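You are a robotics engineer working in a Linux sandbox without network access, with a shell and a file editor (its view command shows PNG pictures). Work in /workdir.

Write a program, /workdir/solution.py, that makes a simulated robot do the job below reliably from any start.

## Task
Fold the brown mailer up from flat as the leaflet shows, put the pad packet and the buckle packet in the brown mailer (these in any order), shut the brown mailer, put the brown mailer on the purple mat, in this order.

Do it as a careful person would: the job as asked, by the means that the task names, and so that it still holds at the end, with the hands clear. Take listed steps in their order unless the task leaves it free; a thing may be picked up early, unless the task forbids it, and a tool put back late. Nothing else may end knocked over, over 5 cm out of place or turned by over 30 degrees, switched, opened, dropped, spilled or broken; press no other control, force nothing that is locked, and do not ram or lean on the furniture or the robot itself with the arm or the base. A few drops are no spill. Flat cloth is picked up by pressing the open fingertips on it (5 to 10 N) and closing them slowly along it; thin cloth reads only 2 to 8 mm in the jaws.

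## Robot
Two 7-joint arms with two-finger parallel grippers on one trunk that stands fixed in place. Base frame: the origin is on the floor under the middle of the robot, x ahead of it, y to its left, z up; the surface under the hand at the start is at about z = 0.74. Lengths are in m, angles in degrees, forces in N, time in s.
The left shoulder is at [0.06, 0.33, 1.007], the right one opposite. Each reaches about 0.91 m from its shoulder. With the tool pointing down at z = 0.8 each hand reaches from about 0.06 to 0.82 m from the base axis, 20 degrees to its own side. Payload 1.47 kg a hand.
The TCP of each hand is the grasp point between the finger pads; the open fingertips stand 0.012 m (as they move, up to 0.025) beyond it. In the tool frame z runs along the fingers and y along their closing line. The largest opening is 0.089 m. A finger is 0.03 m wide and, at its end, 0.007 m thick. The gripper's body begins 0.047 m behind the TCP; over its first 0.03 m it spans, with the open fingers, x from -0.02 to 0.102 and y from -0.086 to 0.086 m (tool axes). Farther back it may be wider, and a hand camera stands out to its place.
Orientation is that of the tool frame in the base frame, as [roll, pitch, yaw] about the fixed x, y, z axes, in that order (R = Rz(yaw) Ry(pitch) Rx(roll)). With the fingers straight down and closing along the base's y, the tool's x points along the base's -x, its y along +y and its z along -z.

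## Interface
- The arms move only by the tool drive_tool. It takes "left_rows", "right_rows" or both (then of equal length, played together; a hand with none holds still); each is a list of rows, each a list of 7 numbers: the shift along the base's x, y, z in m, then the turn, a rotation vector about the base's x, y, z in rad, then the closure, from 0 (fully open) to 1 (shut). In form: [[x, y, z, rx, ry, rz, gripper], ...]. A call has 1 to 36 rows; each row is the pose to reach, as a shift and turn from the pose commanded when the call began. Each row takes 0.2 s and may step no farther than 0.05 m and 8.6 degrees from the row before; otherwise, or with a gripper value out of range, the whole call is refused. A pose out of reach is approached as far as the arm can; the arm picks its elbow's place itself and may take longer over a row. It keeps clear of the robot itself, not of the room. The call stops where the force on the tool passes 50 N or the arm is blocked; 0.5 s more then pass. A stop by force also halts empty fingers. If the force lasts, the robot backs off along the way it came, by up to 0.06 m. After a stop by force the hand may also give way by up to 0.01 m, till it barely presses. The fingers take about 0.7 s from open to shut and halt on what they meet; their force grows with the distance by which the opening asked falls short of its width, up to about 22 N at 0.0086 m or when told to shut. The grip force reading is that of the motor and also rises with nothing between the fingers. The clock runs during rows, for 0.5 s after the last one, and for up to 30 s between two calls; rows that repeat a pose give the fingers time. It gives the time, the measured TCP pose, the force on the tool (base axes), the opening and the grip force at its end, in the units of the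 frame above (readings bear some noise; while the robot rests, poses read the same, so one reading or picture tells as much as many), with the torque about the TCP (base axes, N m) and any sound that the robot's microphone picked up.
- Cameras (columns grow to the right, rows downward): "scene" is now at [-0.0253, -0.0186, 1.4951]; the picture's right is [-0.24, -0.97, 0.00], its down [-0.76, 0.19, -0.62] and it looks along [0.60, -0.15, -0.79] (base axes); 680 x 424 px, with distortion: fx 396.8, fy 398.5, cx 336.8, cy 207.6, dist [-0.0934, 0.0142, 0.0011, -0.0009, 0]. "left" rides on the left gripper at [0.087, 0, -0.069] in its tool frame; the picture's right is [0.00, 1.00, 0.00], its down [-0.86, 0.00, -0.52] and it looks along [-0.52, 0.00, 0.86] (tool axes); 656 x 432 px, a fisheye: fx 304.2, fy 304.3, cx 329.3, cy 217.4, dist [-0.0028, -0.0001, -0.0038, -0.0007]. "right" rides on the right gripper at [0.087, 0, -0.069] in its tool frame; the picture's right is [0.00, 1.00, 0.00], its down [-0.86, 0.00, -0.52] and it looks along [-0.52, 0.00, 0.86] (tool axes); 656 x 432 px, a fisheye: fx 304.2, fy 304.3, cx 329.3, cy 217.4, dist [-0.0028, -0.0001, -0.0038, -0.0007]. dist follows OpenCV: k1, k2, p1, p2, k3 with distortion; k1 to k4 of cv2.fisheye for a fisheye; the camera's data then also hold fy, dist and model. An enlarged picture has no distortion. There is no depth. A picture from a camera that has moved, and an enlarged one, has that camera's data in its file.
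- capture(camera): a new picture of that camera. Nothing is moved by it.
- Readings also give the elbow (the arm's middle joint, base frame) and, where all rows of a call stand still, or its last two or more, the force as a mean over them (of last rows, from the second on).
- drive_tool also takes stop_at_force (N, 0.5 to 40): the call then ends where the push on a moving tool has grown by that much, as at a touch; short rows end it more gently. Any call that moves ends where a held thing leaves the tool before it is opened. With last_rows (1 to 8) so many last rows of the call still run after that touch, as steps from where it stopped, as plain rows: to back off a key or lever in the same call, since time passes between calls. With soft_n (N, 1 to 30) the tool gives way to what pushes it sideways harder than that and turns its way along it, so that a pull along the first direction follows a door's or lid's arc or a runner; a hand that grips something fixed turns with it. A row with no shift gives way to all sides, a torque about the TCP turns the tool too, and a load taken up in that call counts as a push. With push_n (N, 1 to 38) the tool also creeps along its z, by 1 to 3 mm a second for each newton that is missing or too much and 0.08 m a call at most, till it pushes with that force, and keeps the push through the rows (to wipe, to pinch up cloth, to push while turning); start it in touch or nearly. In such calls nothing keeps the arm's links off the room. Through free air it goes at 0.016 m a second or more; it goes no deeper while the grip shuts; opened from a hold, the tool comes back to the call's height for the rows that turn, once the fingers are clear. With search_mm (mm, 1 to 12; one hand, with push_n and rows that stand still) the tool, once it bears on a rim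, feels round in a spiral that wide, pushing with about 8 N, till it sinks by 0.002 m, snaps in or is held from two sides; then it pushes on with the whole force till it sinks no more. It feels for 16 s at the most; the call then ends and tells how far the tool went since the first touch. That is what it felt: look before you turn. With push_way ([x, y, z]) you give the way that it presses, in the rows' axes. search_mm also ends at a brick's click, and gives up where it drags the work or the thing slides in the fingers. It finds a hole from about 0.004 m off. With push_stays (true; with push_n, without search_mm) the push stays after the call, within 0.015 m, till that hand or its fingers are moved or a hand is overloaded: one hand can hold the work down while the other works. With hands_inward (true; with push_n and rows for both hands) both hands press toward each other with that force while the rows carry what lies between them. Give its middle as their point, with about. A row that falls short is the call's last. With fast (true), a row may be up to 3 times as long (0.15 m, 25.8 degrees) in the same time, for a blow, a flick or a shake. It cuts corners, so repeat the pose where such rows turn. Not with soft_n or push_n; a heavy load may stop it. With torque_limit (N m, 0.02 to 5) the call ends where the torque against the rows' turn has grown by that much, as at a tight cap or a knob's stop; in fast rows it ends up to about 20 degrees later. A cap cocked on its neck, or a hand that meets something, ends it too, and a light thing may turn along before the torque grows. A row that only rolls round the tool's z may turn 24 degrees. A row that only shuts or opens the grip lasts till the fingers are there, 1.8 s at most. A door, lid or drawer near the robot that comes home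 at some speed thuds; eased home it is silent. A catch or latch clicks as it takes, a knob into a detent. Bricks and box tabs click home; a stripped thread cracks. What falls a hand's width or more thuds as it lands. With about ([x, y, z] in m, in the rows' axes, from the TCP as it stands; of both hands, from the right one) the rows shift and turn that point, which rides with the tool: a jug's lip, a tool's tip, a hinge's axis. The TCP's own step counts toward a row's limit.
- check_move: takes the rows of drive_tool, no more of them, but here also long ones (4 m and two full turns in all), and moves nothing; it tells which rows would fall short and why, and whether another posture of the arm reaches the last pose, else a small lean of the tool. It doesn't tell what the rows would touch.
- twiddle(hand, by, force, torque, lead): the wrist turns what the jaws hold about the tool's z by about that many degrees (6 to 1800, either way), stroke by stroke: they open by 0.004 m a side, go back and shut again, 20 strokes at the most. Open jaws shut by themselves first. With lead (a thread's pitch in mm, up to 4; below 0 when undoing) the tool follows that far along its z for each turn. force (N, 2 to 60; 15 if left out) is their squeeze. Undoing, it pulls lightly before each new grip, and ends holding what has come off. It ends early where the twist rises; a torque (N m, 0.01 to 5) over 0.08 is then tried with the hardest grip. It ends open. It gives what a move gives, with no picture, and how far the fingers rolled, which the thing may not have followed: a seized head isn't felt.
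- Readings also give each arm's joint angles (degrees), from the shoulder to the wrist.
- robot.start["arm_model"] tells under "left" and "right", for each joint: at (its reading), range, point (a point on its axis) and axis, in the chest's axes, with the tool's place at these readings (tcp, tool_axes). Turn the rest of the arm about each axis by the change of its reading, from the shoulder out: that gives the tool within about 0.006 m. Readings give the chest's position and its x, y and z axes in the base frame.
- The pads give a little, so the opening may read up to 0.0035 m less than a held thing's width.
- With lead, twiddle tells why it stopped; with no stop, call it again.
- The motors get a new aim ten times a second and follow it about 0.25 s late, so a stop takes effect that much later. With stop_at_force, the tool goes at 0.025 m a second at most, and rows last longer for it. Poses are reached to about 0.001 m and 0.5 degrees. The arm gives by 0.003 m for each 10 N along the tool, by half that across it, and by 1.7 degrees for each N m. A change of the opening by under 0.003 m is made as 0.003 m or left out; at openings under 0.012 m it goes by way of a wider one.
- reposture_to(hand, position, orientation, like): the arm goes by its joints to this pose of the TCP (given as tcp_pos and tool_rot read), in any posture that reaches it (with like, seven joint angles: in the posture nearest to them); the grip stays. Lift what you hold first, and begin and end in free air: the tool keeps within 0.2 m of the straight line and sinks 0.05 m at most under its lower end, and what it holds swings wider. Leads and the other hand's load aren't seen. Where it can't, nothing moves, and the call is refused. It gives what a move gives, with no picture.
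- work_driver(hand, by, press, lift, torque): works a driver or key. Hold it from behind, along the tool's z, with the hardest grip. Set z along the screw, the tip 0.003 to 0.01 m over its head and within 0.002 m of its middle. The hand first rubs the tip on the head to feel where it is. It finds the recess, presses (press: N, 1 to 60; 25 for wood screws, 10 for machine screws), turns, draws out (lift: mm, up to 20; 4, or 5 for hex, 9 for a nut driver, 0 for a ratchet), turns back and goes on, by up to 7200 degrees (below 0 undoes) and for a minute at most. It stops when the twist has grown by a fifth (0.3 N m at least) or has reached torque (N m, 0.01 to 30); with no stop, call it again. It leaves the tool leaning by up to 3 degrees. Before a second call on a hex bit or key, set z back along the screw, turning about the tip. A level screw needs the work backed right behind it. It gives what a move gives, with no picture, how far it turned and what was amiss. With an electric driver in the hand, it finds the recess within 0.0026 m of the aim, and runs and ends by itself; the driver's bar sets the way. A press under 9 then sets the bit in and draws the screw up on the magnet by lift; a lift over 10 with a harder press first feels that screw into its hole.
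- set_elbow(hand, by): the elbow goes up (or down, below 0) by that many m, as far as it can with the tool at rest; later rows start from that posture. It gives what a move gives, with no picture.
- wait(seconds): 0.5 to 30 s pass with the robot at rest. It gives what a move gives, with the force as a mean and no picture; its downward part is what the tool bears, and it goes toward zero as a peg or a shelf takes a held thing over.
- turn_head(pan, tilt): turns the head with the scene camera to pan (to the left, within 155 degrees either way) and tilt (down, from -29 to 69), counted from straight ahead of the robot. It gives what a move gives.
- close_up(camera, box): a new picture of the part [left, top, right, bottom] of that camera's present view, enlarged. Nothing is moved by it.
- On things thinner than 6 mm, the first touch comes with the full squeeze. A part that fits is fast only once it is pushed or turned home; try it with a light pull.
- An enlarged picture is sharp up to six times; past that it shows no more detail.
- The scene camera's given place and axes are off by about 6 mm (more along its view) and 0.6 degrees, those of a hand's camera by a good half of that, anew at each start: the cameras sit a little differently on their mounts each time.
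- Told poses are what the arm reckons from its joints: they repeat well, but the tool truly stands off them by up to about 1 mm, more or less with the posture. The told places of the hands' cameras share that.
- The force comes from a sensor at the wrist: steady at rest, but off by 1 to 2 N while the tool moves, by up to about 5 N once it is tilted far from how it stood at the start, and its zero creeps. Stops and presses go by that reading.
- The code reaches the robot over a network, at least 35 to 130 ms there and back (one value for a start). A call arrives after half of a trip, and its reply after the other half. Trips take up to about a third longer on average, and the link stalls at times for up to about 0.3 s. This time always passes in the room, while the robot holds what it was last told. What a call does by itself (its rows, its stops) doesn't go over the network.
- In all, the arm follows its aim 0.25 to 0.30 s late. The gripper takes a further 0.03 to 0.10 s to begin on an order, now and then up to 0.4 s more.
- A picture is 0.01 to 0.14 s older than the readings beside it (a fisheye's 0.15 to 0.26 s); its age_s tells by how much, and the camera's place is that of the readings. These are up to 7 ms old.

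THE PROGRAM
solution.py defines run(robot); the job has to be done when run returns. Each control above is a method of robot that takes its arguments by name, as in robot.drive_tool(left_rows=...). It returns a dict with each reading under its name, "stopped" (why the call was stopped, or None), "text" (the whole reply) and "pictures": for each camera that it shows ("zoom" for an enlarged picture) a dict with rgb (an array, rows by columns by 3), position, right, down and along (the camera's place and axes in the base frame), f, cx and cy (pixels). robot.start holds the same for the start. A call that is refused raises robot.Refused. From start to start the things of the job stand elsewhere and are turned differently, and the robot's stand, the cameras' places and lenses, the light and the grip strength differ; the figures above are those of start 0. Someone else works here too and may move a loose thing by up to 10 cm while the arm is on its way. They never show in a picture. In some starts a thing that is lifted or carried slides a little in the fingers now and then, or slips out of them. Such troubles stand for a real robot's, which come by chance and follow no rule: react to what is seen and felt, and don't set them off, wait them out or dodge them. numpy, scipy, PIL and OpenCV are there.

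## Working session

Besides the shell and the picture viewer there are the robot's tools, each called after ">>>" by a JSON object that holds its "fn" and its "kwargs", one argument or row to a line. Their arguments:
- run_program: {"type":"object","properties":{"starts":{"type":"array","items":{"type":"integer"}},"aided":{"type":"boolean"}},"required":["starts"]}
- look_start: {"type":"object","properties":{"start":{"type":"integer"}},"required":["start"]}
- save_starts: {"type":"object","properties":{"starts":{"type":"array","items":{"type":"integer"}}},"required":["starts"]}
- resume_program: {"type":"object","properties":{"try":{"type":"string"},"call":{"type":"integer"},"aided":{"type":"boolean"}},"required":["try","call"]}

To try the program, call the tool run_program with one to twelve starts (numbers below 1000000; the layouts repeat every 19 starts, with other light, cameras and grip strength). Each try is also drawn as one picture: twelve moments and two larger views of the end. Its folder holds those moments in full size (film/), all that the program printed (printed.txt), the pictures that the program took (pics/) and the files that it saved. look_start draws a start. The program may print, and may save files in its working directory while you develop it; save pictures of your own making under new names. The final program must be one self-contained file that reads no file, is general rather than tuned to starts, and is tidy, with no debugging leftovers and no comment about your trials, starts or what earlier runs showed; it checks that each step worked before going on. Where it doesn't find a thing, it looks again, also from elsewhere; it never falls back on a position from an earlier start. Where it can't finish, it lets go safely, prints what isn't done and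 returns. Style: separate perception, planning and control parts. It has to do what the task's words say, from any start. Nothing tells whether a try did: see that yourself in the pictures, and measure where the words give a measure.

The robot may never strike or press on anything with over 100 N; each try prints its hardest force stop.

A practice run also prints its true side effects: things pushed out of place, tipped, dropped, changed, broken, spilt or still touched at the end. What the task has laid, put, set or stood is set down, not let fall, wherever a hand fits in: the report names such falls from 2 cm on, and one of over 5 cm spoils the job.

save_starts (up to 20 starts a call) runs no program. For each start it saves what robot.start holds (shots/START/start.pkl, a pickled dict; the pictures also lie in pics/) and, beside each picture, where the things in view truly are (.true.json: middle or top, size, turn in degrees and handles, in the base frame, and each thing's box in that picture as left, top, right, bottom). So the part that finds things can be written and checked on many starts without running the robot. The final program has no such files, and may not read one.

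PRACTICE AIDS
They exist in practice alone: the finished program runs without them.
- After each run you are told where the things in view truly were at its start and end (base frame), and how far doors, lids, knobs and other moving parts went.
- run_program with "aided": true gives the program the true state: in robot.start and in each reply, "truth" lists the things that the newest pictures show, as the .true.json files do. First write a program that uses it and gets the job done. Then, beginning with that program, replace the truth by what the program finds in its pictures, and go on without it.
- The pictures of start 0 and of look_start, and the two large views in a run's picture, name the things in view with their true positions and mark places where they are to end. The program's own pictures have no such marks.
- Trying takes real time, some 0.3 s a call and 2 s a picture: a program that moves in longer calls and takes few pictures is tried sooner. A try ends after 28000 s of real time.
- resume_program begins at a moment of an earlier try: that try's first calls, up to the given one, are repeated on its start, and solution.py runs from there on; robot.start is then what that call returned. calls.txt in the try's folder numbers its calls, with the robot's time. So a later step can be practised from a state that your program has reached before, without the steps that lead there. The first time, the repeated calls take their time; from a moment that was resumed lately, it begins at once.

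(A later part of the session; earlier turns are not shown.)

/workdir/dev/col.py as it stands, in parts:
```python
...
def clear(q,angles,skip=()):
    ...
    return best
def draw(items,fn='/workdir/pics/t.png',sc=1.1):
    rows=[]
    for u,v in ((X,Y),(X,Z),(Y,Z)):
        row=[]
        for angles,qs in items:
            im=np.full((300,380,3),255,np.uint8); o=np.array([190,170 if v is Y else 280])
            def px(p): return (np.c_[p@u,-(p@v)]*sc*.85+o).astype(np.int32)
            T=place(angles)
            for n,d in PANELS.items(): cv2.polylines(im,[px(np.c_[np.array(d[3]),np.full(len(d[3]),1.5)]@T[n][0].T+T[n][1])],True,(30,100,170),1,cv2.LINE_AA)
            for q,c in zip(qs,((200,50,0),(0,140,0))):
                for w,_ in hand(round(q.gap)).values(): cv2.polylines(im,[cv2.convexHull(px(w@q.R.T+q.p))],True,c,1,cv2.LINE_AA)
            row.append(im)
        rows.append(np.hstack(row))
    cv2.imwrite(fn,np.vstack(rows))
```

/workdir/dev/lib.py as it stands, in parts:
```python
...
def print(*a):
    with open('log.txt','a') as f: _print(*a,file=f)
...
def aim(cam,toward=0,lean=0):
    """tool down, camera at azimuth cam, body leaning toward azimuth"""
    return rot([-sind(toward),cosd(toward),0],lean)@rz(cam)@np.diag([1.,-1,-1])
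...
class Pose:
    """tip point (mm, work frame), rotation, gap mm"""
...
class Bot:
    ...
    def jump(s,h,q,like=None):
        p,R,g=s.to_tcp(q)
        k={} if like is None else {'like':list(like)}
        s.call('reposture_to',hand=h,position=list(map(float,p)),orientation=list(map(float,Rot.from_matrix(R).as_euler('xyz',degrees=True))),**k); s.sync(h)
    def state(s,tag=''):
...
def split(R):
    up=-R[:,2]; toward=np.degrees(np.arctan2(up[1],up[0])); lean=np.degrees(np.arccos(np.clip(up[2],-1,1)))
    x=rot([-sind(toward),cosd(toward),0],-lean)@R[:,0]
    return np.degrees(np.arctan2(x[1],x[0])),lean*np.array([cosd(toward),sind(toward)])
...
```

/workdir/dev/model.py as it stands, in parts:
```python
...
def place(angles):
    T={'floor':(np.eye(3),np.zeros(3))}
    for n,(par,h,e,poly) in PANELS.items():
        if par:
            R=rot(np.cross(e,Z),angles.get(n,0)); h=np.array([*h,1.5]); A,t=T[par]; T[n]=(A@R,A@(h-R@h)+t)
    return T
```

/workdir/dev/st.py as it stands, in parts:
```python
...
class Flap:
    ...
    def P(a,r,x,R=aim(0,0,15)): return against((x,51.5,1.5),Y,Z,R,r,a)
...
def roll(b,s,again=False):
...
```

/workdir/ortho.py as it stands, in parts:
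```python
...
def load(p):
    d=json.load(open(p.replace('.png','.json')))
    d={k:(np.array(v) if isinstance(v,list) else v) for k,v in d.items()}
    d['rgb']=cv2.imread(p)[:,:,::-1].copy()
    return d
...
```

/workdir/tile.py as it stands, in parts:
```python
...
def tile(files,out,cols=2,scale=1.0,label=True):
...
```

```bash
mkdir -p /workdir/src; cd /workdir/src; cat > a_geometry.py <<'E'
"""Fold a roll-end mailer, pack two packets in it, shut it and put it on the purple mat.

The file has five parts: geometry, perception, planning, control and the job.
Lengths are in mm, angles in degrees, forces in N. The bench frame has x to the robot's right,
y ahead and z up from the table. The mailer's frame has its origin under the middle of its
floor and y toward its lid. A side is -1 for left and +1 for right.
"""
import re
from collections import namedtuple

import cv2
import numpy as np
from scipy import ndimage
from scipy.optimize import least_squares
from scipy.spatial.transform import Rotation

# ================================================================================================
# Geometry
# ================================================================================================

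X, Y, Z = np.eye(3)
LEFT, RIGHT = -1, 1
HAND = {LEFT: "left", RIGHT: "right"}
BENCH_AXES = np.array([[0.0, 1, 0], [-1, 0, 0], [0, 0, 1]])
BENCH_ORIGIN = np.array([0, 0, 0.74])


def cosd(angle):
    return np.cos(np.radians(angle))


def sind(angle):
    return np.sin(np.radians(angle))


def wrap(angle, period=360):
    return (angle + period / 2) % period - period / 2


def azimuth(vector):
    return np.degrees(np.arctan2(vector[1], vector[0]))


def heading(angle):
    return np.array([cosd(angle), sind(angle), 0])


def unit(vector):
    return vector / np.linalg.norm(vector, axis=-1, keepdims=True)


def turn(axis, angle):
    """Rotation matrix about a unit axis."""
    return cv2.Rodrigues(np.radians(angle) * np.asarray(axis, float))[0]


def turn_between(start, end):
    """Rotation vector, in radians, from one orientation to another."""
    return Rotation.from_matrix(end @ start.T).as_rotvec()


def to_bench(point):
    return BENCH_AXES.T @ (np.asarray(point) - BENCH_ORIGIN) * 1000


def to_base(point):
    return BENCH_ORIGIN + BENCH_AXES @ point / 1000


class Place(namedtuple("Place", "x y yaw")):
    """Where a thing stands on the bench, and the frame that goes with it."""

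    @property
    def origin(self):
        return np.array([self.x, self.y, 0])

    @property
    def axes(self):
        return turn(Z, self.yaw)

    def outward(self, points):
        """Own coordinates to bench coordinates."""
        return np.asarray(points) @ self.axes.T + self.origin

    def inward(self, points):
        """Bench coordinates to own coordinates."""
        return (np.asarray(points) - self.origin) @ self.axes

    def near(self, other, distance, angle):
        return (np.linalg.norm(self.origin - other.origin) < distance
                and abs(wrap(self.yaw - other.yaw)) < angle)


BENCH = Place(0, 0, 0)

HALF_CARD = 1.5
Panel = namedtuple("Panel", "parent hinge outward outline")


def die_cut():
    """The panels of the flat blank. Each hangs on its parent by a crease through `hinge`."""
    def both_halves(half):
        return half + [(-x, y) for x, y in reversed(half)]

    panels = {
        "floor": Panel(None, None, None, both_halves([(88.2, -51.5), (88.2, 51.5)])),
        "front": Panel("floor", (0, -51.5), -Y, both_halves(
            [(4, -98.5), (9, -102), (11, -108.5), (85, -108.5), (85, -51.5)])),
        "back": Panel("floor", (0, 51.5), Y, both_halves([(85, 51.5), (85, 108.3)])),
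        "lid": Panel("back", (0, 108.3), Y, both_halves([(77, 108.3), (77, 208.1)])),
        "tuck": Panel("lid", (0, 208.1), Y, both_halves(
            [(72.5, 208.1), (72.5, 240), (70, 250), (62.5, 257.5), (52.5, 260)])),
    }
    right_half = {
        "front ear": ("front", [(84.9, -55), (132, -55), (132, -92), (108, -106.3),
                                (84.9, -106.5)]),
        "back ear": ("back", [(84.9, 55), (132, 55), (132, 92), (108, 106.3), (84.9, 106.5)]),
        "wall": ("floor", [(88.2, -53), (145.3, -53), (145.3, 53), (88.2, 53)]),
        "crest": ("{} wall", [(145.3, -49.5), (152, -49.5), (152, 49.5), (145.3, 49.5)]),
        "liner": ("{} crest", [(152, -49.3), (207.5, -46), (207.5, 46), (152, 49.3)]),
        "wing": ("lid", [(77, 111.5), (87, 113), (96, 118), (106, 127), (116, 140), (125, 154),
                         (125, 186), (77, 203)]),
    }
    for side, word in HAND.items():
        for name, (parent, outline) in right_half.items():
            outline = [(side * x, y) for x, y in outline]
            panels[f"{word} {name}"] = Panel(parent.format(word), outline[0], side * X, outline)
    return panels


PANELS = die_cut()
BLANK_CENTRE, BLANK_RADIUS = np.array([0, 42.5, 0]), 226
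MAT_SIZE, MAT_HEIGHT = (220, 170), 2
PACKET_SIZE = {"pad": (75, 48, 17), "buckle": (60, 40, 16)}


class Mailer(namedtuple("Mailer", "place folds")):
    """The mailer's place and the angles of its creases, by panel name."""

    def folded(self, folds):
        return Mailer(self.place, {**self.folds, **folds})

    def transforms(self):
        """For each panel, the rotation and shift that take the flat blank to the bench."""
        frames = {"floor": (self.place.axes, self.place.origin)}
        for name, panel in PANELS.items():
            if panel.parent:
                fold = turn((panel.outward[1], -panel.outward[0], 0), self.folds.get(name, 0))
                hinge = np.array([*panel.hinge, HALF_CARD])
                axes, shift = frames[panel.parent]
                frames[name] = axes @ fold, axes @ (hinge - fold @ hinge) + shift
        return tuple(np.array(part) for part in zip(*frames.values()))


E
cat > b_perception.py <<'E'
# ================================================================================================
# Perception
# ================================================================================================

CARD_WARMTH = 0.77  # log(red / blue) of the card less that of the table
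MOUNT_SPREAD = {"scene": (6, 6, 10, 0.6, 0.6, 0.6), "left": (4, 4, 5, 0.4, 0.4, 0.4),
                "right": (4, 4, 5, 0.4, 0.4, 0.4)}


def tints(rgb):
    """Warmth and greenness of an image: log ratios that light and shade leave alone."""
    red, green, blue = np.moveaxis(np.log(rgb.astype(np.float32) + 4), -1, 0)
    return red - blue, green - (red + blue) / 2


def sample(image, pixels, outside=0.0):
    return ndimage.map_coordinates(image, [pixels[..., 1], pixels[..., 0]], order=1, cval=outside)


def disc(radius):
    return cv2.getStructuringElement(cv2.MORPH_ELLIPSE, (2 * radius + 1,) * 2)


def blobs(mask):
    """Connected parts of a mask, largest first."""
    labels, count = ndimage.label(mask)
    areas = np.bincount(labels.ravel(), minlength=count + 1)[1:]
    return [labels == index + 1 for index in np.argsort(-areas)[:20]]


class View:
    """A picture with its camera. `mount` corrects the camera's told place and axes."""

    def __init__(self, picture, camera, mount):
        self.picture, self.camera, self.rgb = picture, camera, picture["rgb"]
        self.told_eye = to_bench(picture["position"])
        self.told_axes = np.array([picture[k] for k in ("right", "down", "along")]) @ BENCH_AXES
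        self.warmth = tints(cv2.GaussianBlur(self.rgb.astype(np.float32), (0, 0), 0.7))[0]
        self.remount(mount)

    def remount(self, mount):
        self.eye = self.told_eye + mount[:3] @ self.told_axes
        self.axes = turn(mount[3:], 1) @ self.told_axes

    def project(self, points):
        lens = self.picture
        x, y, z = np.moveaxis((points - self.eye) @ self.axes.T, -1, 0)
        if lens.get("model") == "fisheye":
            radius = np.hypot(x, y) + 1e-9
            angle = np.minimum(np.arctan2(radius, z), 1.5)
            scale = angle * np.polyval([*lens["dist"][::-1], 1], angle ** 2) / radius
            u, v = x * scale, y * scale
        else:
            u, v = x / np.maximum(z, 1), y / np.maximum(z, 1)
            if lens.get("dist") is not None:
                k1, k2, p1, p2, k3 = lens["dist"]
                r2 = u * u + v * v
                scale = np.polyval([k3, k2, k1, 1], r2)
                u, v = (u * scale + 2 * p1 * u * v + p2 * (r2 + 2 * u * u),
                        v * scale + 2 * p2 * u * v + p1 * (r2 + 2 * v * v))
        return np.stack([lens["f"] * u + lens["cx"],
                         lens.get("fy", lens["f"]) * v + lens["cy"]], -1)

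    def onto_table(self, points):
        """Where the lines of sight through the points meet the table."""
        rays = points - self.eye
        return self.eye - rays * self.eye[2] / rays[..., 2:]

    def colours_at(self, points):
        pixels = self.project(points).astype(np.float32)
        return cv2.remap(self.rgb.astype(np.float32), pixels, None, cv2.INTER_LINEAR)


class CardModel:
    """Points along the panels' edges, and the means to draw and to see through the card."""

    def __init__(self, spacing=5):
        self.outlines = [np.array(panel.outline, float) for panel in PANELS.values()]
        self.labels = np.full((600, 600), -1, np.int16)
        for index, outline in enumerate(self.outlines):
            cv2.fillPoly(self.labels, [np.int32(np.round(outline + 300))], index)
        rows = []
        for index, outline in enumerate(self.outlines):
            sense = np.sign(cv2.contourArea(np.float32(outline), oriented=True))
            for start, end in zip(outline, np.roll(outline, -1, axis=0)):
                count = max(1, round(np.linalg.norm(end - start) / spacing))
                along = unit(end - start)
                for share in (np.arange(count) + 0.5) / count:
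                    rows.append([index, *(start + share * (end - start)), HALF_CARD, *along, 0,
                                 sense * along[1], -sense * along[0], 0])
        rows = np.array(rows)
        self.panel = rows[:, 0].astype(int)
        self.point, self.along, self.outward = rows[:, 1:4], rows[:, 4:7], rows[:, 7:]
        names = list(PANELS)
        parent = np.array([names.index(p.parent) if p.parent else -2 for p in PANELS.values()])
        beside = self.label_at(self.point + 2 * self.outward)
        self.is_cut = (beside < 0) | ((parent[self.panel] != beside)
                                      & (parent[beside] != self.panel))

    def label_at(self, points):
        cells = np.clip(np.round(points[..., :2] + 300), 0, 599).astype(int)
        return self.labels[cells[..., 1], cells[..., 0]]

    def edges(self, mailer):
        """Edge points on the bench with their tangents, outward ways and panel normals."""
        axes, shift = (part[self.panel] for part in mailer.transforms())
        point, along, outward = (np.einsum("nij,nj->ni", axes, vectors)
                                 for vectors in (self.point, self.along, self.outward))
        return point + shift, along, outward, axes[:, :, 2]

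    def silhouette(self, mailer, project, shape):
        mask = np.zeros(shape, np.uint8)
        for outline, axes, shift in zip(self.outlines, *mailer.transforms()):
            flat = np.c_[outline, np.zeros(len(outline))]
            faces = project(np.array([flat, flat + 2 * HALF_CARD * Z]) @ axes.T + shift)
            faces = np.int32(np.round(faces * 16))
            following = np.roll(faces, -1, axis=1)
            rims = np.stack([faces[0], following[0], following[1], faces[1]], 1)
            for polygon in (*faces, *rims):
                cv2.fillPoly(mask, [polygon], 1, shift=4)
        return mask

    def hidden(self, mailer, points, eye):
        """Which points have some panel between themselves and the eye."""
        covered = np.zeros(len(points), bool)
        for index, (axes, shift) in enumerate(zip(*mailer.transforms())):
            start, ray = (points - shift) @ axes, unit(eye - points) @ axes
            reach = (HALF_CARD - start[:, 2]) / (ray[:, 2] + 1e-9)
            covered |= (reach > 1) & (self.label_at(start + reach[:, None] * ray) == index)
        return covered


CARD = CardModel()


class Plan:
    """The bench seen from above, sorted by colour into table, card, mat and other things."""

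    CELL, LOW, HIGH = 2, np.array([-760, 120]), np.array([760, 1100])

    def __init__(self, view):
        self.view = view
        x, y = np.meshgrid(*(np.arange(a, b, self.CELL) for a, b in zip(self.LOW, self.HIGH)))
        self.points = np.stack([x, y, np.zeros_like(x)], -1).astype(float)
        self.rgb = cv2.GaussianBlur(view.colours_at(self.points), (0, 0), 1)
        warmth, green = tints(self.rgb)
        middle = (abs(x) < 450) & (abs(y - 580) < 200) & (self.rgb.sum(-1) > 60)
        bluest = middle & (warmth < np.percentile(warmth[middle], 40))
        warmth, self.green = warmth - np.median(warmth[bluest]), green - np.median(green[bluest])
        self.card = (abs(warmth - CARD_WARMTH - 0.1) < 0.3) & (abs(self.green) < 0.15)
        self.bare = (warmth < 0.2) & (abs(self.green) < 0.1)
        self.purple = (self.green < -0.18) & (abs(warmth - 0.33) < 0.25)

    def cells(self, points):
        return (points[..., :2] - self.LOW) / self.CELL

    def table(self):
        """Mask of the table top, with what lies on it, and the corners of its bounds."""
        top = blobs(ndimage.binary_opening(self.bare, disc(3)))[0]
        low, high = np.percentile(self.points[top][:, :2], (0.5, 99.5), axis=0)
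        inside = ((self.points[..., :2] > low) & (self.points[..., :2] < high)).all(-1)
        return inside, low, high

    def mat(self):
        """The purple mat's place, or None."""
        mask = ndimage.binary_closing(self.purple & self.table()[0], disc(4))
        for blob in blobs(ndimage.binary_opening(mask, disc(1)))[:2]:
            centre, size, yaw = cv2.minAreaRect(np.float32(self.points[blob][:, :2]))
            if size[0] < size[1]:
                size, yaw = size[::-1], yaw + 90
            if np.abs(np.subtract(size, MAT_SIZE)).max() < 20:
                return Place(*centre, wrap(yaw, 180))
        return None

    def mailer(self, guess, yaws):
        """The mailer, folded as guessed, wherever and however turned its outline fits best."""
        gain = np.float32(self.card & self.table()[0]) - self.bare
        reach, best = 150, (-np.inf, None)
        for yaw in yaws:
            trial = Mailer(guess.place._replace(yaw=yaw), guess.folds)
            mask = CARD.silhouette(
                trial, lambda p: (self.view.onto_table(p) - guess.place.origin)[..., :2]
                / self.CELL + reach, (2 * reach + 1,) * 2)
            template = 2 * np.float32(mask) - cv2.dilate(mask, disc(10))
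            score = cv2.filter2D(gain, -1, template, borderType=cv2.BORDER_CONSTANT)
            if score.max() > best[0]:
                x, y, _ = self.points.reshape(-1, 3)[score.argmax()]
                best = score.max(), Mailer(Place(x, y, yaw), guess.folds)
        return best[1]


def match_outline(view, mailer, reach):
    """Pair points of the expected silhouette with card-to-table edges within `reach` pixels.

    Gives the edge points' numbers, the face of the card that each is on, the edges' normals and
    pixels, and how many points were looked for.
    """
    fine = 3
    height, width = view.warmth.shape
    mask = CARD.silhouette(mailer, lambda p: view.project(p) * fine, (height * fine, width * fine))
    point, along, _, normal = CARD.edges(mailer)
    middle = view.project(point)
    tangent = unit(view.project(point + along) - middle + 1e-9)
    lift = view.project(point + HALF_CARD * normal) - middle
    number = np.tile(np.arange(len(point)), 2)
    tangent = np.r_[tangent, -tangent]
    across = tangent[:, ::-1] * (1, -1)
    face = np.sign((lift[number] * across).sum(1))
    pixel = middle[number] + face[:, None] * lift[number]
    probes = sample(mask, (pixel + np.reshape([-4, 1.2, 5], (3, 1, 1)) * across) * fine)
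    keep = (probes[0] == 1) & (probes[1:] == 0).all(0)
    keep &= ((pixel > reach + 6) & (pixel < np.array([width, height]) - reach - 6)).all(1)
    number, face, pixel, across, tangent = (a[keep] for a in (number, face, pixel, across, tangent))

    offsets = np.arange(-reach - 5, reach + 6)
    lines = pixel[:, None] + offsets[:, None] * across[:, None]
    profile = np.mean([sample(view.warmth, lines + k * tangent[:, None]) for k in (-2, 0, 2)], 0)
    fall = -ndimage.gaussian_filter1d(profile, 1, order=1)
    rows, peak = np.arange(len(pixel)), fall[:, 5:-5].argmax(1) + 5
    before, top, after = (fall[rows, peak + k] for k in (-1, 0, 1))
    shift = offsets[peak] + (after - before) / np.maximum(2 * (2 * top - before - after), 1e-6)
    step = np.mean([profile[rows, peak - k] - profile[rows, peak + k] for k in (3, 4, 5)], 0)
    found = (step > 0.75 * CARD_WARMTH) & (top >= np.maximum(before, after))
    pixel = pixel + shift[:, None] * across
    return (number[found], face[found], across[found], pixel[found]), len(found)


def outline_errors(view, edges, match):
    point, _, _, normal = edges
    number, face, across, pixel = match
    on_face = point[number] + HALF_CARD * face[:, None] * normal[number]
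    return ((view.project(on_face) - pixel) * across).sum(1)


def fit_mailer(views, guess, slack, mounts=None, reaches=(12, 6, 3)):
    """Fit the mailer's place and folds to its silhouette in the views.

    `slack` tells how far each crease may stray from the guess. Camera `mounts`, if given, are
    fitted too and updated. Gives the mailer and the share of its outline that was seen.
    """
    names, cameras = list(slack), list(mounts or ())
    prior = np.r_[guess.place, [guess.folds.get(n, 0) for n in names], np.zeros(6 * len(cameras))]
    spread = np.concatenate([(20, 20, 10), list(slack.values()), *map(MOUNT_SPREAD.get, cameras)])
    first_mount = 3 + len(names)
    values = np.concatenate([prior[:first_mount], *(mounts[camera] for camera in cameras)])

    def unpack(values):
        for camera, mount in zip(cameras, values[first_mount:].reshape(-1, 6)):
            mounts[camera] = mount.copy()
        for view in views if cameras else ():
            view.remount(mounts[view.camera])
        return Mailer(Place(*values[:3]), {**guess.folds, **dict(zip(names, values[3:]))})

    def errors(values):
        edges = CARD.edges(unpack(values))
        return np.concatenate([outline_errors(v, edges, m) for v, m in zip(views, matches)])

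    def costs(values, tolerance):
        ratio = errors(values) / tolerance
        return np.r_[0.6 * tolerance * np.sign(ratio) * np.sqrt(np.log1p(ratio ** 2)),
                     (values - prior) / spread]

    for reach in reaches:
        mailer = unpack(values)
        matches, sought = zip(*(match_outline(view, mailer, reach) for view in views))
        values = least_squares(costs, values, args=(reach / 3,), x_scale=spread, max_nfev=8).x
    seen = np.sum(np.abs(errors(values)) < 1.5) / max(sum(sought), 1)
    return unpack(values), seen


E
cat > /workdir/dev/per.py <<'E'
import pickle,json,glob,time,sys
for f in ('a_geometry','b_perception'): exec(open(f'/workdir/src/{f}.py').read())
np.set_printoptions(precision=1,suppress=True,linewidth=200)
def tplace(t):
    p=to_bench(t.get('centre',t.get('top'))); return Place(p[0],p[1],wrap(t['yaw']+90))
def pd(a,b,per=360): return 'None' if a is None else '(%.1f %.1f %.1f)'%(a.x-b.x,a.y-b.y,wrap(a.yaw-b.yaw,per))
def overlay(view,m,im=None,col=(255,255,0)):
    im=view.rgb.copy() if im is None else im
    p=CARD.edges(m)[0]; vis=~CARD.hidden(m,p,view.eye)
    for u,v in view.project(p[vis]):
        if 0<=u<im.shape[1]-1 and 0<=v<im.shape[0]-1: im[int(round(v)),int(round(u))]=col; im[int(round(v)),int(round(u))-1]=col
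    return im
def show(ims,cols=3,scale=1,fn='/workdir/pics/t.png'):
    ims=[cv2.resize(np.uint8(np.clip(i,0,255)),None,fx=scale,fy=scale,interpolation=cv2.INTER_AREA) for i in ims]
    ims=[np.dstack([i]*3) if i.ndim==2 else i for i in ims]
    h=max(i.shape[0] for i in ims); w=max(i.shape[1] for i in ims); W=np.zeros((h*((len(ims)+cols-1)//cols),w*cols,3),np.uint8)
    for j,i in enumerate(ims): W[j//cols*h:j//cols*h+i.shape[0],j%cols*w:j%cols*w+i.shape[1]]=i
    cv2.imwrite(fn,W[:,:,::-1])
def shot(k):
    s=pickle.load(open(f'/workdir/shots/{k}/start.pkl','rb')); T={}
    for f in glob.glob(f'/workdir/shots/{k}/pics/*.true.json'): T.update({t['name']:t for t in json.load(open(f))['things']})
    return s,T
E
cd /workdir; python3 - <<'E'
exec(open('dev/per.py').read())
ims=[]
for k in range(19):
    s,T=shot(k); t0=time.time()
    V=[View(s['pictures'][c],c,np.zeros(6)) for c in ('scene','left','right')]; P=Plan(V[0])
    m=P.mailer(Mailer(Place(0,500,0),{}),range(-180,180,6)); t1=time.time()
    m1,seen=fit_mailer(V[:1],m,{},reaches=(6,3))
    mo={c:np.zeros(6) for c in MOUNT_SPREAD}
    m2,seen2=fit_mailer(V,m1,{},mo,(16,10,5,3))
    tp=tplace(T['brown mailer'])
    print(k,'mat',pd(P.mat(),tplace(T['purple mat'])),'coarse',pd(m.place,tp),'fine',pd(m1.place,tp),'%.2f'%seen,'multi',pd(m2.place,tp),'%.2f'%seen2,P.table()[1:], '%.1f %.1f'%(t1-t0,time.time()-t1))
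    if k in (0,8,17): ims+=[overlay(v,m2) for v in V[1:]]+[(np.dstack([P.card,P.purple,P.bare])*255)[::-1]]
show(ims,3,.7)
E
```

```text
0 mat (8.0 5.0 0.0) coarse (4.0 3.0 -2.0) fine (0.9 1.8 0.4) 0.87 multi (2.2 2.5 -0.0) 0.85 (array([-490.,  384.]), array([ 718., 1078.])) 1.4 0.5
1 mat (4.0 11.0 0.0) coarse (1.0 7.0 1.0) fine (0.4 6.4 0.2) 0.93 multi (2.0 -1.5 -0.3) 0.91 (array([-492.,  344.]), array([ 712., 1058.])) 1.2 0.5
2 mat (11.0 3.0 0.0) coarse (8.0 5.0 3.0) fine (6.2 1.5 0.3) 0.85 multi (1.9 2.2 0.3) 0.81 (array([-634.,  386.]), array([ 574., 1094.])) 1.3 0.5
3 mat (-5.9 1.6 1.1) coarse (-8.0 -2.0 -2.0) fine (-4.7 -2.1 0.7) 0.87 multi (-0.4 0.5 -0.2) 0.87 (array([-540.,  334.]), array([ 652., 1042.])) 1.2 0.5
4 mat (15.0 -1.0 0.0) coarse (11.0 -5.0 -2.0) fine (12.7 -2.6 -0.0) 0.84 multi (4.5 -0.1 -0.1) 0.88 (array([-518.,  336.]), array([ 674., 1030.])) 1.3 0.5
5 mat None coarse (1.0 -3.0 -2.0) fine (3.2 -4.6 0.2) 0.89 multi (3.2 2.0 -0.1) 0.90 (array([-534.,  282.]), array([182., 946.])) 1.3 0.5
6 mat (-9.0 5.0 0.0) coarse (-12.0 8.0 -3.0) fine (-8.6 7.4 -0.5) 0.90 multi (0.5 1.3 -0.4) 0.87 (array([-598.,  346.]), array([ 596., 1066.])) 1.2 0.6
7 mat (-16.0 -1.0 0.0) coarse (-13.0 1.0 3.0) fine (-14.4 -2.1 0.6) 0.72 multi (1.6 4.6 0.1) 0.82 (array([-510.,  382.]), array([ 684., 1094.])) 1.3 0.5
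8 mat (-8.3 -12.2 -0.8) coarse (-6.0 -8.0 0.0) fine (-7.1 -8.1 -0.4) 0.86 multi (1.2 -3.2 -0.1) 0.85 (array([-498.,  232.]), array([694., 944.])) 1.3 0.6
9 mat (6.9 1.3 0.8) coarse (8.0 0.0 1.0) fine (7.7 -1.9 0.3) 0.91 multi (1.8 -0.9 -0.2) 0.94 (array([-572.,  238.]), array([614., 922.])) 1.4 0.5
10 mat (0.4 10.7 -0.8) coarse (-3.0 11.0 1.0) fine (-4.7 10.4 -0.5) 0.84 multi (4.9 2.4 -0.2) 0.86 (array([-602.,  346.]), array([ 610., 1086.])) 1.4 0.5
11 mat (12.0 11.0 0.0) coarse (3.0 8.0 -2.0) fine (7.2 5.5 0.6) 0.83 multi (2.3 -2.6 0.3) 0.86 (array([-582.,  340.]), array([ 624., 1064.])) 1.3 0.5
12 mat (3.3 17.0 0.7) coarse (-7.0 9.0 1.0) fine (-6.3 10.1 0.5) 0.68 multi (0.3 -0.2 0.2) 0.76 (array([-542.,  392.]), array([ 666., 1094.])) 1.2 0.5
13 mat (-3.0 -3.0 0.0) coarse (1.0 -6.0 2.0) fine (1.5 -4.7 0.1) 0.70 multi (3.1 -0.5 -0.6) 0.87 (array([-482.,  288.]), array([700., 992.])) 1.2 0.5
14 mat (-17.1 -1.6 1.0) coarse (-13.0 -6.0 2.0) fine (-14.5 -5.4 0.6) 0.85 multi (-1.5 0.1 -0.4) 0.81 (array([-600.,  330.]), array([ 584., 1030.])) 1.2 0.6
15 mat (-9.0 -4.0 0.0) coarse (-4.0 1.0 -1.0) fine (-3.0 1.2 -0.1) 0.72 multi (2.6 0.8 0.4) 0.77 (array([-540.,  294.]), array([ 644., 1004.])) 1.3 0.5
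16 mat (-6.0 4.7 -0.8) coarse (-6.0 9.0 -2.0) fine (-5.3 9.6 -0.6) 0.91 multi (-1.2 -0.8 -0.2) 0.86 (array([-646.,  344.]), array([ 550., 1072.])) 1.3 0.5
17 mat (-2.0 5.0 0.0) coarse (-3.0 6.0 -1.0) fine (-1.3 5.2 0.1) 0.91 multi (0.4 -0.2 0.3) 0.91 (array([-538.,  246.]), array([654., 958.])) 1.3 0.7
18 mat (1.0 -4.0 0.0) coarse (-1.0 -4.0 2.0) fine (0.6 -3.3 0.2) 0.88 multi (0.4 -0.0 0.2) 0.89 (array([-486.,  334.]), array([ 710., 1048.])) 1.3 0.4
```

View /workdir/pics/t.png

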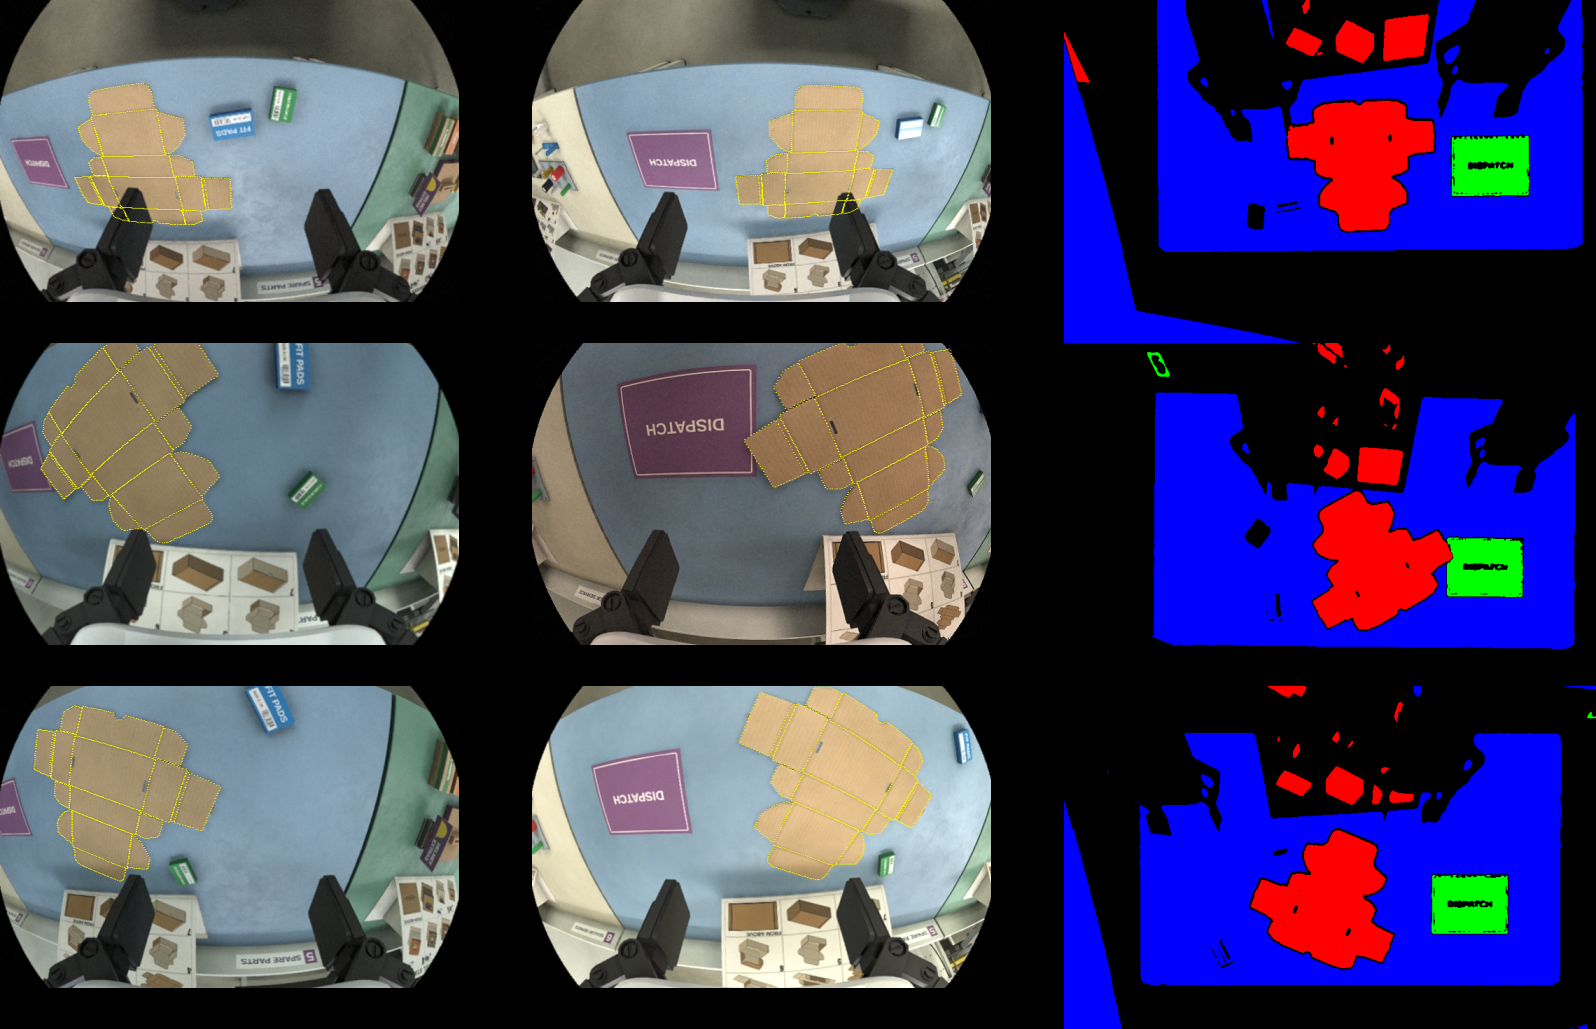

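```bash
cd /workdir/src; python3 - <<'E'
s=open('b_perception.py').read()
a=s.index('class Plan:'); b=s.index('    def mailer(self, guess, yaws)')
s=s[:a]+'''class Plan:
    """The bench seen from above, sorted by colour into table, card, mat and other things."""

    CELL, LOW, HIGH = 2, np.array([-760, 120]), np.array([760, 1100])

    def __init__(self, view):
        self.view = view
        x, y = np.meshgrid(*(np.arange(a, b, self.CELL) for a, b in zip(self.LOW, self.HIGH)))
        self.points = np.stack([x, y, np.zeros_like(x)], -1).astype(float)
        rgb = cv2.GaussianBlur(view.colours_at(self.points), (0, 0), 1)
        self.light = rgb.mean(-1)
        lit = self.light > 20
        warmth, green = tints(rgb)
        middle = (abs(x) < 450) & (abs(y - 580) < 200) & lit
        bluest = middle & (warmth < np.percentile(warmth[middle], 40))
        self.warmth = warmth - np.median(warmth[bluest])
        self.green = green - np.median(green[bluest])
        self.bare = lit & (abs(self.warmth + 0.05) < 0.25) & (abs(self.green) < 0.1)
        parts = blobs(ndimage.binary_opening(self.bare, disc(3)))
        top = np.any([part for part in parts if (part & middle).sum() > 0.05 * middle.sum()], 0)
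        self.corners = np.percentile(self.points[top][:, :2], (0.5, 99.5), axis=0)
        self.table = ((self.points[..., :2] > self.corners[0] + 6)
                      & (self.points[..., :2] < self.corners[1] - 6)).all(-1)
        self.card = self.table & (self.warmth > CARD_WARMTH - 0.2) & (abs(self.green) < 0.15)

    def centre_of(self, mask):
        return self.points[mask].mean(0)

    def mat(self):
        """The purple mat's place, or None."""
        purple = self.table & (self.green < -0.18) & (abs(self.warmth - 0.33) < 0.25)
        for blob in blobs(ndimage.binary_opening(ndimage.binary_closing(purple, disc(4))))[:2]:
            centre, size, yaw = cv2.minAreaRect(np.float32(self.points[blob][:, :2]))
            if size[0] < size[1]:
                size, yaw = size[::-1], yaw + 90
            if np.abs(np.subtract(size, MAT_SIZE)).max() < 20:
                return Place(*centre, wrap(yaw, 180))
        return None

    def free_depth(self, left, right):
        """How far ahead the table is clear of the leaflet's stand, between two values of x."""
        standing = ndimage.binary_opening(self.table & ~self.bare & self.pale(), disc(1))
        band = (self.points[..., 0] > left) & (self.points[..., 0] < right)
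        feet = [self.points[blob & band][:, 1].min() for blob in blobs(standing)
                if blob.sum() * self.CELL ** 2 > 8000 and (blob & band).any()]
        return min(feet, default=self.corners[1, 1])

    def pale(self):
        return (self.warmth > 0.15) & (self.warmth < CARD_WARMTH - 0.2) & (abs(self.green) < 0.1)

    def packets(self):
        """Rough centres of the packets in sight, by name. Glare can turn a packet's top white."""
        colours = {"pad": self.table & (self.warmth < -0.35) & (self.green < 0.2),
                   "buckle": self.table & (self.green > 0.15) & (self.warmth > -0.1)}
        ground = cv2.medianBlur(np.uint8(self.light), 91)
        white = self.table & self.pale() & (self.light > 1.3 * ground)
        stand = [b for b in blobs(self.table & self.pale()) if b.sum() * self.CELL ** 2 > 8000]
        marks = colours["pad"] | colours["buckle"] | (white & ~np.any(stand, 0))
        patches = [blob for blob in blobs(ndimage.binary_closing(marks, disc(5)))
                   if 900 < blob.sum() * self.CELL ** 2 < 9000]
        found = {}
        for name, colour in colours.items():
            counts = [(patch & colour).sum() for patch in patches]
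            if max(counts, default=0) > 12:
                found[name] = self.centre_of(patches.pop(np.argmax(counts)))
        for name, patch in zip([name for name in colours if name not in found], patches):
            found[name] = self.centre_of(patch)
        return found

'''+s[b:]
s=s.replace("np.float32(self.card & self.table()[0])","np.float32(self.card)")
s+='''def fit_packet(view, name, near, reach=30):
    """Fit the rectangle of a packet's top near a point. Gives its place and how well it shows."""
    length, width, height = PACKET_SIZE[name]
    half = reach + length // 2 + 4
    u, v = np.meshgrid(*[np.arange(-half, half + 1.0)] * 2)
    patch = np.stack([u, v, np.full_like(u, height)], -1)

    def best_at(yaw):
        frame = Place(near[0], near[1], yaw)
        image = cv2.GaussianBlur(np.log(view.colours_at(frame.outward(patch)) + 10), (0, 0), 1)
        sides = []
        for axis, apart, run in ((0, width, length), (1, length, width)):
            slope = ndimage.uniform_filter1d(np.gradient(image, axis=axis), 5, axis=1 - axis)
            edge = np.tanh(np.linalg.norm(slope, axis=-1) / 0.12)
            line = ndimage.uniform_filter1d(edge, run - 2, axis=1 - axis)
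            sides += [np.roll(line, apart // 2, axis), np.roll(line, apart // 2 - apart, axis)]
        score = np.prod(sides, 0) ** 0.25 * (np.hypot(u, v) <= reach)
        x, y, _ = frame.outward(patch.reshape(-1, 3)[score.argmax()])
        return score.max(), Place(x, y, wrap(yaw, 180))

    rough = max(map(best_at, range(0, 180, 5)))[1]
    score, place = max(best_at(rough.yaw + change) for change in range(-3, 4))
    return place, score


'''
open('b_perception.py','w').write(s)
E
cd /workdir; python3 - <<'E'
exec(open('dev/per.py').read())
for k in range(19):
    s,T=shot(k); t0=time.time()
    V=[View(s['pictures'][c],c,np.zeros(6)) for c in ('scene','left','right')]; P=Plan(V[0])
    F=P.packets(); o=''
    for n in PACKET_SIZE:
        tp=tplace(T[n+' packet'])
        if n not in F: o+=' | %s none'%n; continue
        a,sa=fit_packet(V[0],n,F[n]); b,sb=fit_packet(V[1],n,a)
        o+=' | %s %s %s %.2f %s %.2f'%(n,(F[n]-tp.origin)[:2].round(),pd(a,tp,180),sa,pd(b,tp,180),sb)
    print(k,P.mat() is not None,P.free_depth(-250,200),o,'%.1f'%(time.time()-t0))
E
```

```text
0 True 694.0  | pad [  1. -12.] (0.5 -13.0 1.0) 0.60 (1.9 -4.6 1.0) 0.73 | buckle [-4.  2.] (-0.5 -4.4 0.0) 0.82 (-0.4 -3.4 -1.0) 0.83 0.8
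1 True 840.0  | pad [-4. 14.] (-2.5 4.9 0.0) 0.79 (3.1 -7.6 -1.0) 0.73 | buckle [-5. 13.] (0.6 -10.2 1.0) 0.69 (3.1 -7.7 0.0) 0.73 0.7
2 True 394.0  | pad [2. 8.] (6.4 2.1 1.0) 0.72 (-17.0 -11.5 1.0) 0.62 | buckle [-0.  8.] (2.8 1.1 -3.0) 0.72 (32.5 2.5 -54.0) 0.39 0.7
3 True 522.0  | pad [-5. -2.] (-2.0 -7.7 1.0) 0.68 (1.4 -1.5 -1.0) 0.66 | buckle [-6.  3.] (-5.1 -7.3 1.0) 0.90 (4.0 -1.1 0.0) 0.92 0.7
4 True 348.0  | pad [ 16. -10.] (17.5 -12.9 -1.0) 0.65 (5.9 -3.3 0.0) 0.59 | buckle [14. -9.] (19.2 -6.9 -4.0) 0.63 (14.0 -27.3 -76.0) 0.39 0.7
5 True 292.0  | pad [ -2. -14.] (8.2 -8.4 0.0) 0.64 (2.9 0.9 -1.0) 0.62 | buckle [ 4. -2.] (8.2 -8.0 1.0) 0.67 (1.0 1.9 0.0) 0.66 0.7
6 True 662.0  | pad [-10.  17.] (-7.6 8.8 3.0) 0.69 (3.1 1.4 0.0) 0.76 | buckle [-14.  16.] (-4.0 -1.1 -2.0) 0.78 (1.0 1.9 -1.0) 0.72 0.8
7 True 422.0  | pad [-23.  -5.] (-18.8 -1.9 0.0) 0.69 (-23.8 -24.7 3.0) 0.62 | buckle [-21.   4.] (-16.9 -3.0 1.0) 0.70 (-13.7 -13.3 -1.0) 0.74 0.7
8 True 572.0  | pad [-12.  -2.] (-7.3 -5.7 0.0) 0.72 (1.8 5.1 1.0) 0.70 | buckle [-10.   4.] (-1.9 -11.7 1.0) 0.77 (7.6 -8.6 1.0) 0.75 0.7
9 True 674.0  | pad [ 6. -4.] (13.3 -5.7 1.0) 0.71 (-2.7 -3.2 -1.0) 0.82 | buckle [ 7. -4.] (11.2 -10.0 0.0) 0.73 (0.7 -4.7 -1.0) 0.90 0.7
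10 True 366.0  | pad [-10.   9.] (-4.2 0.4 1.0) 0.59 (25.4 -3.4 54.0) 0.26 | buckle [-13.  27.] (-8.9 18.3 -1.0) 0.64 (-3.9 -4.7 -3.0) 0.44 0.7
11 True 382.0  | pad [1. 5.] (4.4 -0.0 -1.0) 0.66 (-7.7 -1.3 0.0) 0.73 | buckle [4. 8.] (7.0 1.9 1.0) 0.72 (-2.7 -0.7 1.0) 0.77 0.7
12 True 422.0  | pad [-10.  11.] (-5.7 3.2 1.0) 0.74 (6.7 -9.1 1.0) 0.76 | buckle [-7. 30.] (-21.8 5.0 -12.0) 0.51 (-0.5 -14.8 0.0) 0.51 0.7
13 True 742.0  | pad [ 0. -2.] (8.3 -13.8 -1.0) 0.71 (11.3 -1.1 1.0) 0.78 | buckle [ 8. -2.] (4.8 -6.7 0.0) 0.69 (12.0 3.1 0.0) 0.70 0.7
14 True 736.0  | pad [-17.  -4.] (-10.7 -14.3 3.0) 0.61 (2.2 -2.2 0.0) 0.67 | buckle [-16.  -3.] (-7.6 -18.8 4.0) 0.81 (2.8 -7.8 1.0) 0.76 0.7
15 True 368.0  | pad [-3. 10.] (0.1 3.2 0.0) 0.78 (8.3 3.9 3.0) 0.63 | buckle [-6.  7.] (3.2 -4.7 -1.0) 0.67 (9.4 0.7 -2.0) 0.81 0.7
16 True 374.0  | pad [-11.  20.] (-6.2 13.3 2.0) 0.63 (6.9 -7.5 1.0) 0.63 | buckle [-10.  18.] (-0.7 2.9 0.0) 0.80 (0.4 -3.4 -2.0) 0.68 0.7
17 True 718.0  | pad [-6.  3.] (0.2 3.9 -1.0) 0.72 (-4.1 -5.1 1.0) 0.68 | buckle [-3. 13.] (-0.6 5.7 -1.0) 0.92 (-6.7 -7.9 2.0) 0.73 0.6
18 True 384.0  | pad [-6.  8.] (0.9 -1.8 -1.0) 0.93 (4.7 10.6 -1.0) 0.83 | buckle [-1. -2.] (1.8 -3.5 -1.0) 0.75 (1.7 5.5 -1.0) 0.84 0.7
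```

```bash
cd /workdir; grep repos -B1 runs/048_start10/calls.txt | tail -14 | tr '\n' ';'; python3 - <<'E'
exec(open('/workdir/dev/col.py').read())
A={k:90 for k in 'F B RFe RBe LFe LBe Ro Lo'.split()}; A.update(Rt=93,Lt=93,Ri=86,Li=86)
for lean in (6,10,14):
  for x,w in ((-28,48),(-24,48),(30,40),(34,40)):
    print(lean,x,w,[('%.0f %s %s'%clear(Pose((x,4,z),aim(-90,-90,lean),w+g),A,('floor',))) for z,g in ((8,0),(8,10),(40,10),(85,0))])
E
```

```text
1 6.5 s reposture_to;--;201 386.8 s drive_tool;202 390.1 s reposture_to;--;205 398.5 s drive_tool;206 403.0 s reposture_to;--;216 419.9 s drive_tool;217 423.4 s reposture_to;--;246 481.2 s drive_tool;247 483.6 s reposture_to;248 488.6 s reposture_to;6 -28 48 ['-3 Li link1', '-6 Li link1', '-1 lid plug', '-0 tuck plug']
6 -24 48 ['-1 lid plug', '-4 Li link1', '-1 lid plug', '-0 tuck plug']
6 30 40 ['-2 Ri link-1', '-5 Rt link-1', '-1 lid plug', '-0 tuck plug']
6 34 40 ['-4 Ri link-1', '-8 Ri link-1', '-1 lid plug', '-0 tuck plug']
10 -28 48 ['-4 Li link1', '-7 Li link1', '6 lid plug', '6 tuck plug']
10 -24 48 ['-1 Li link1', '-4 Li link1', '6 lid plug', '6 tuck plug']
10 30 40 ['-2 Ri link-1', '-6 Rt link-1', '6 lid plug', '6 tuck plug']
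10 34 40 ['-5 Ri link-1', '-8 Ri link-1', '6 lid plug', '6 tuck plug']
14 -28 48 ['-5 Li link1', '-8 Li link1', '12 Li rib1', '13 tuck plug']
14 -24 48 ['-1 Li link1', '-5 Li link1', '12 lid plug', '13 tuck plug']
14 30 40 ['-3 Ri link-1', '-7 Rt link-1', '13 lid plug', '13 tuck plug']
14 34 40 ['-6 Ri link-1', '-9 Ri link-1', '10 Ri rib-1', '13 tuck plug']
```

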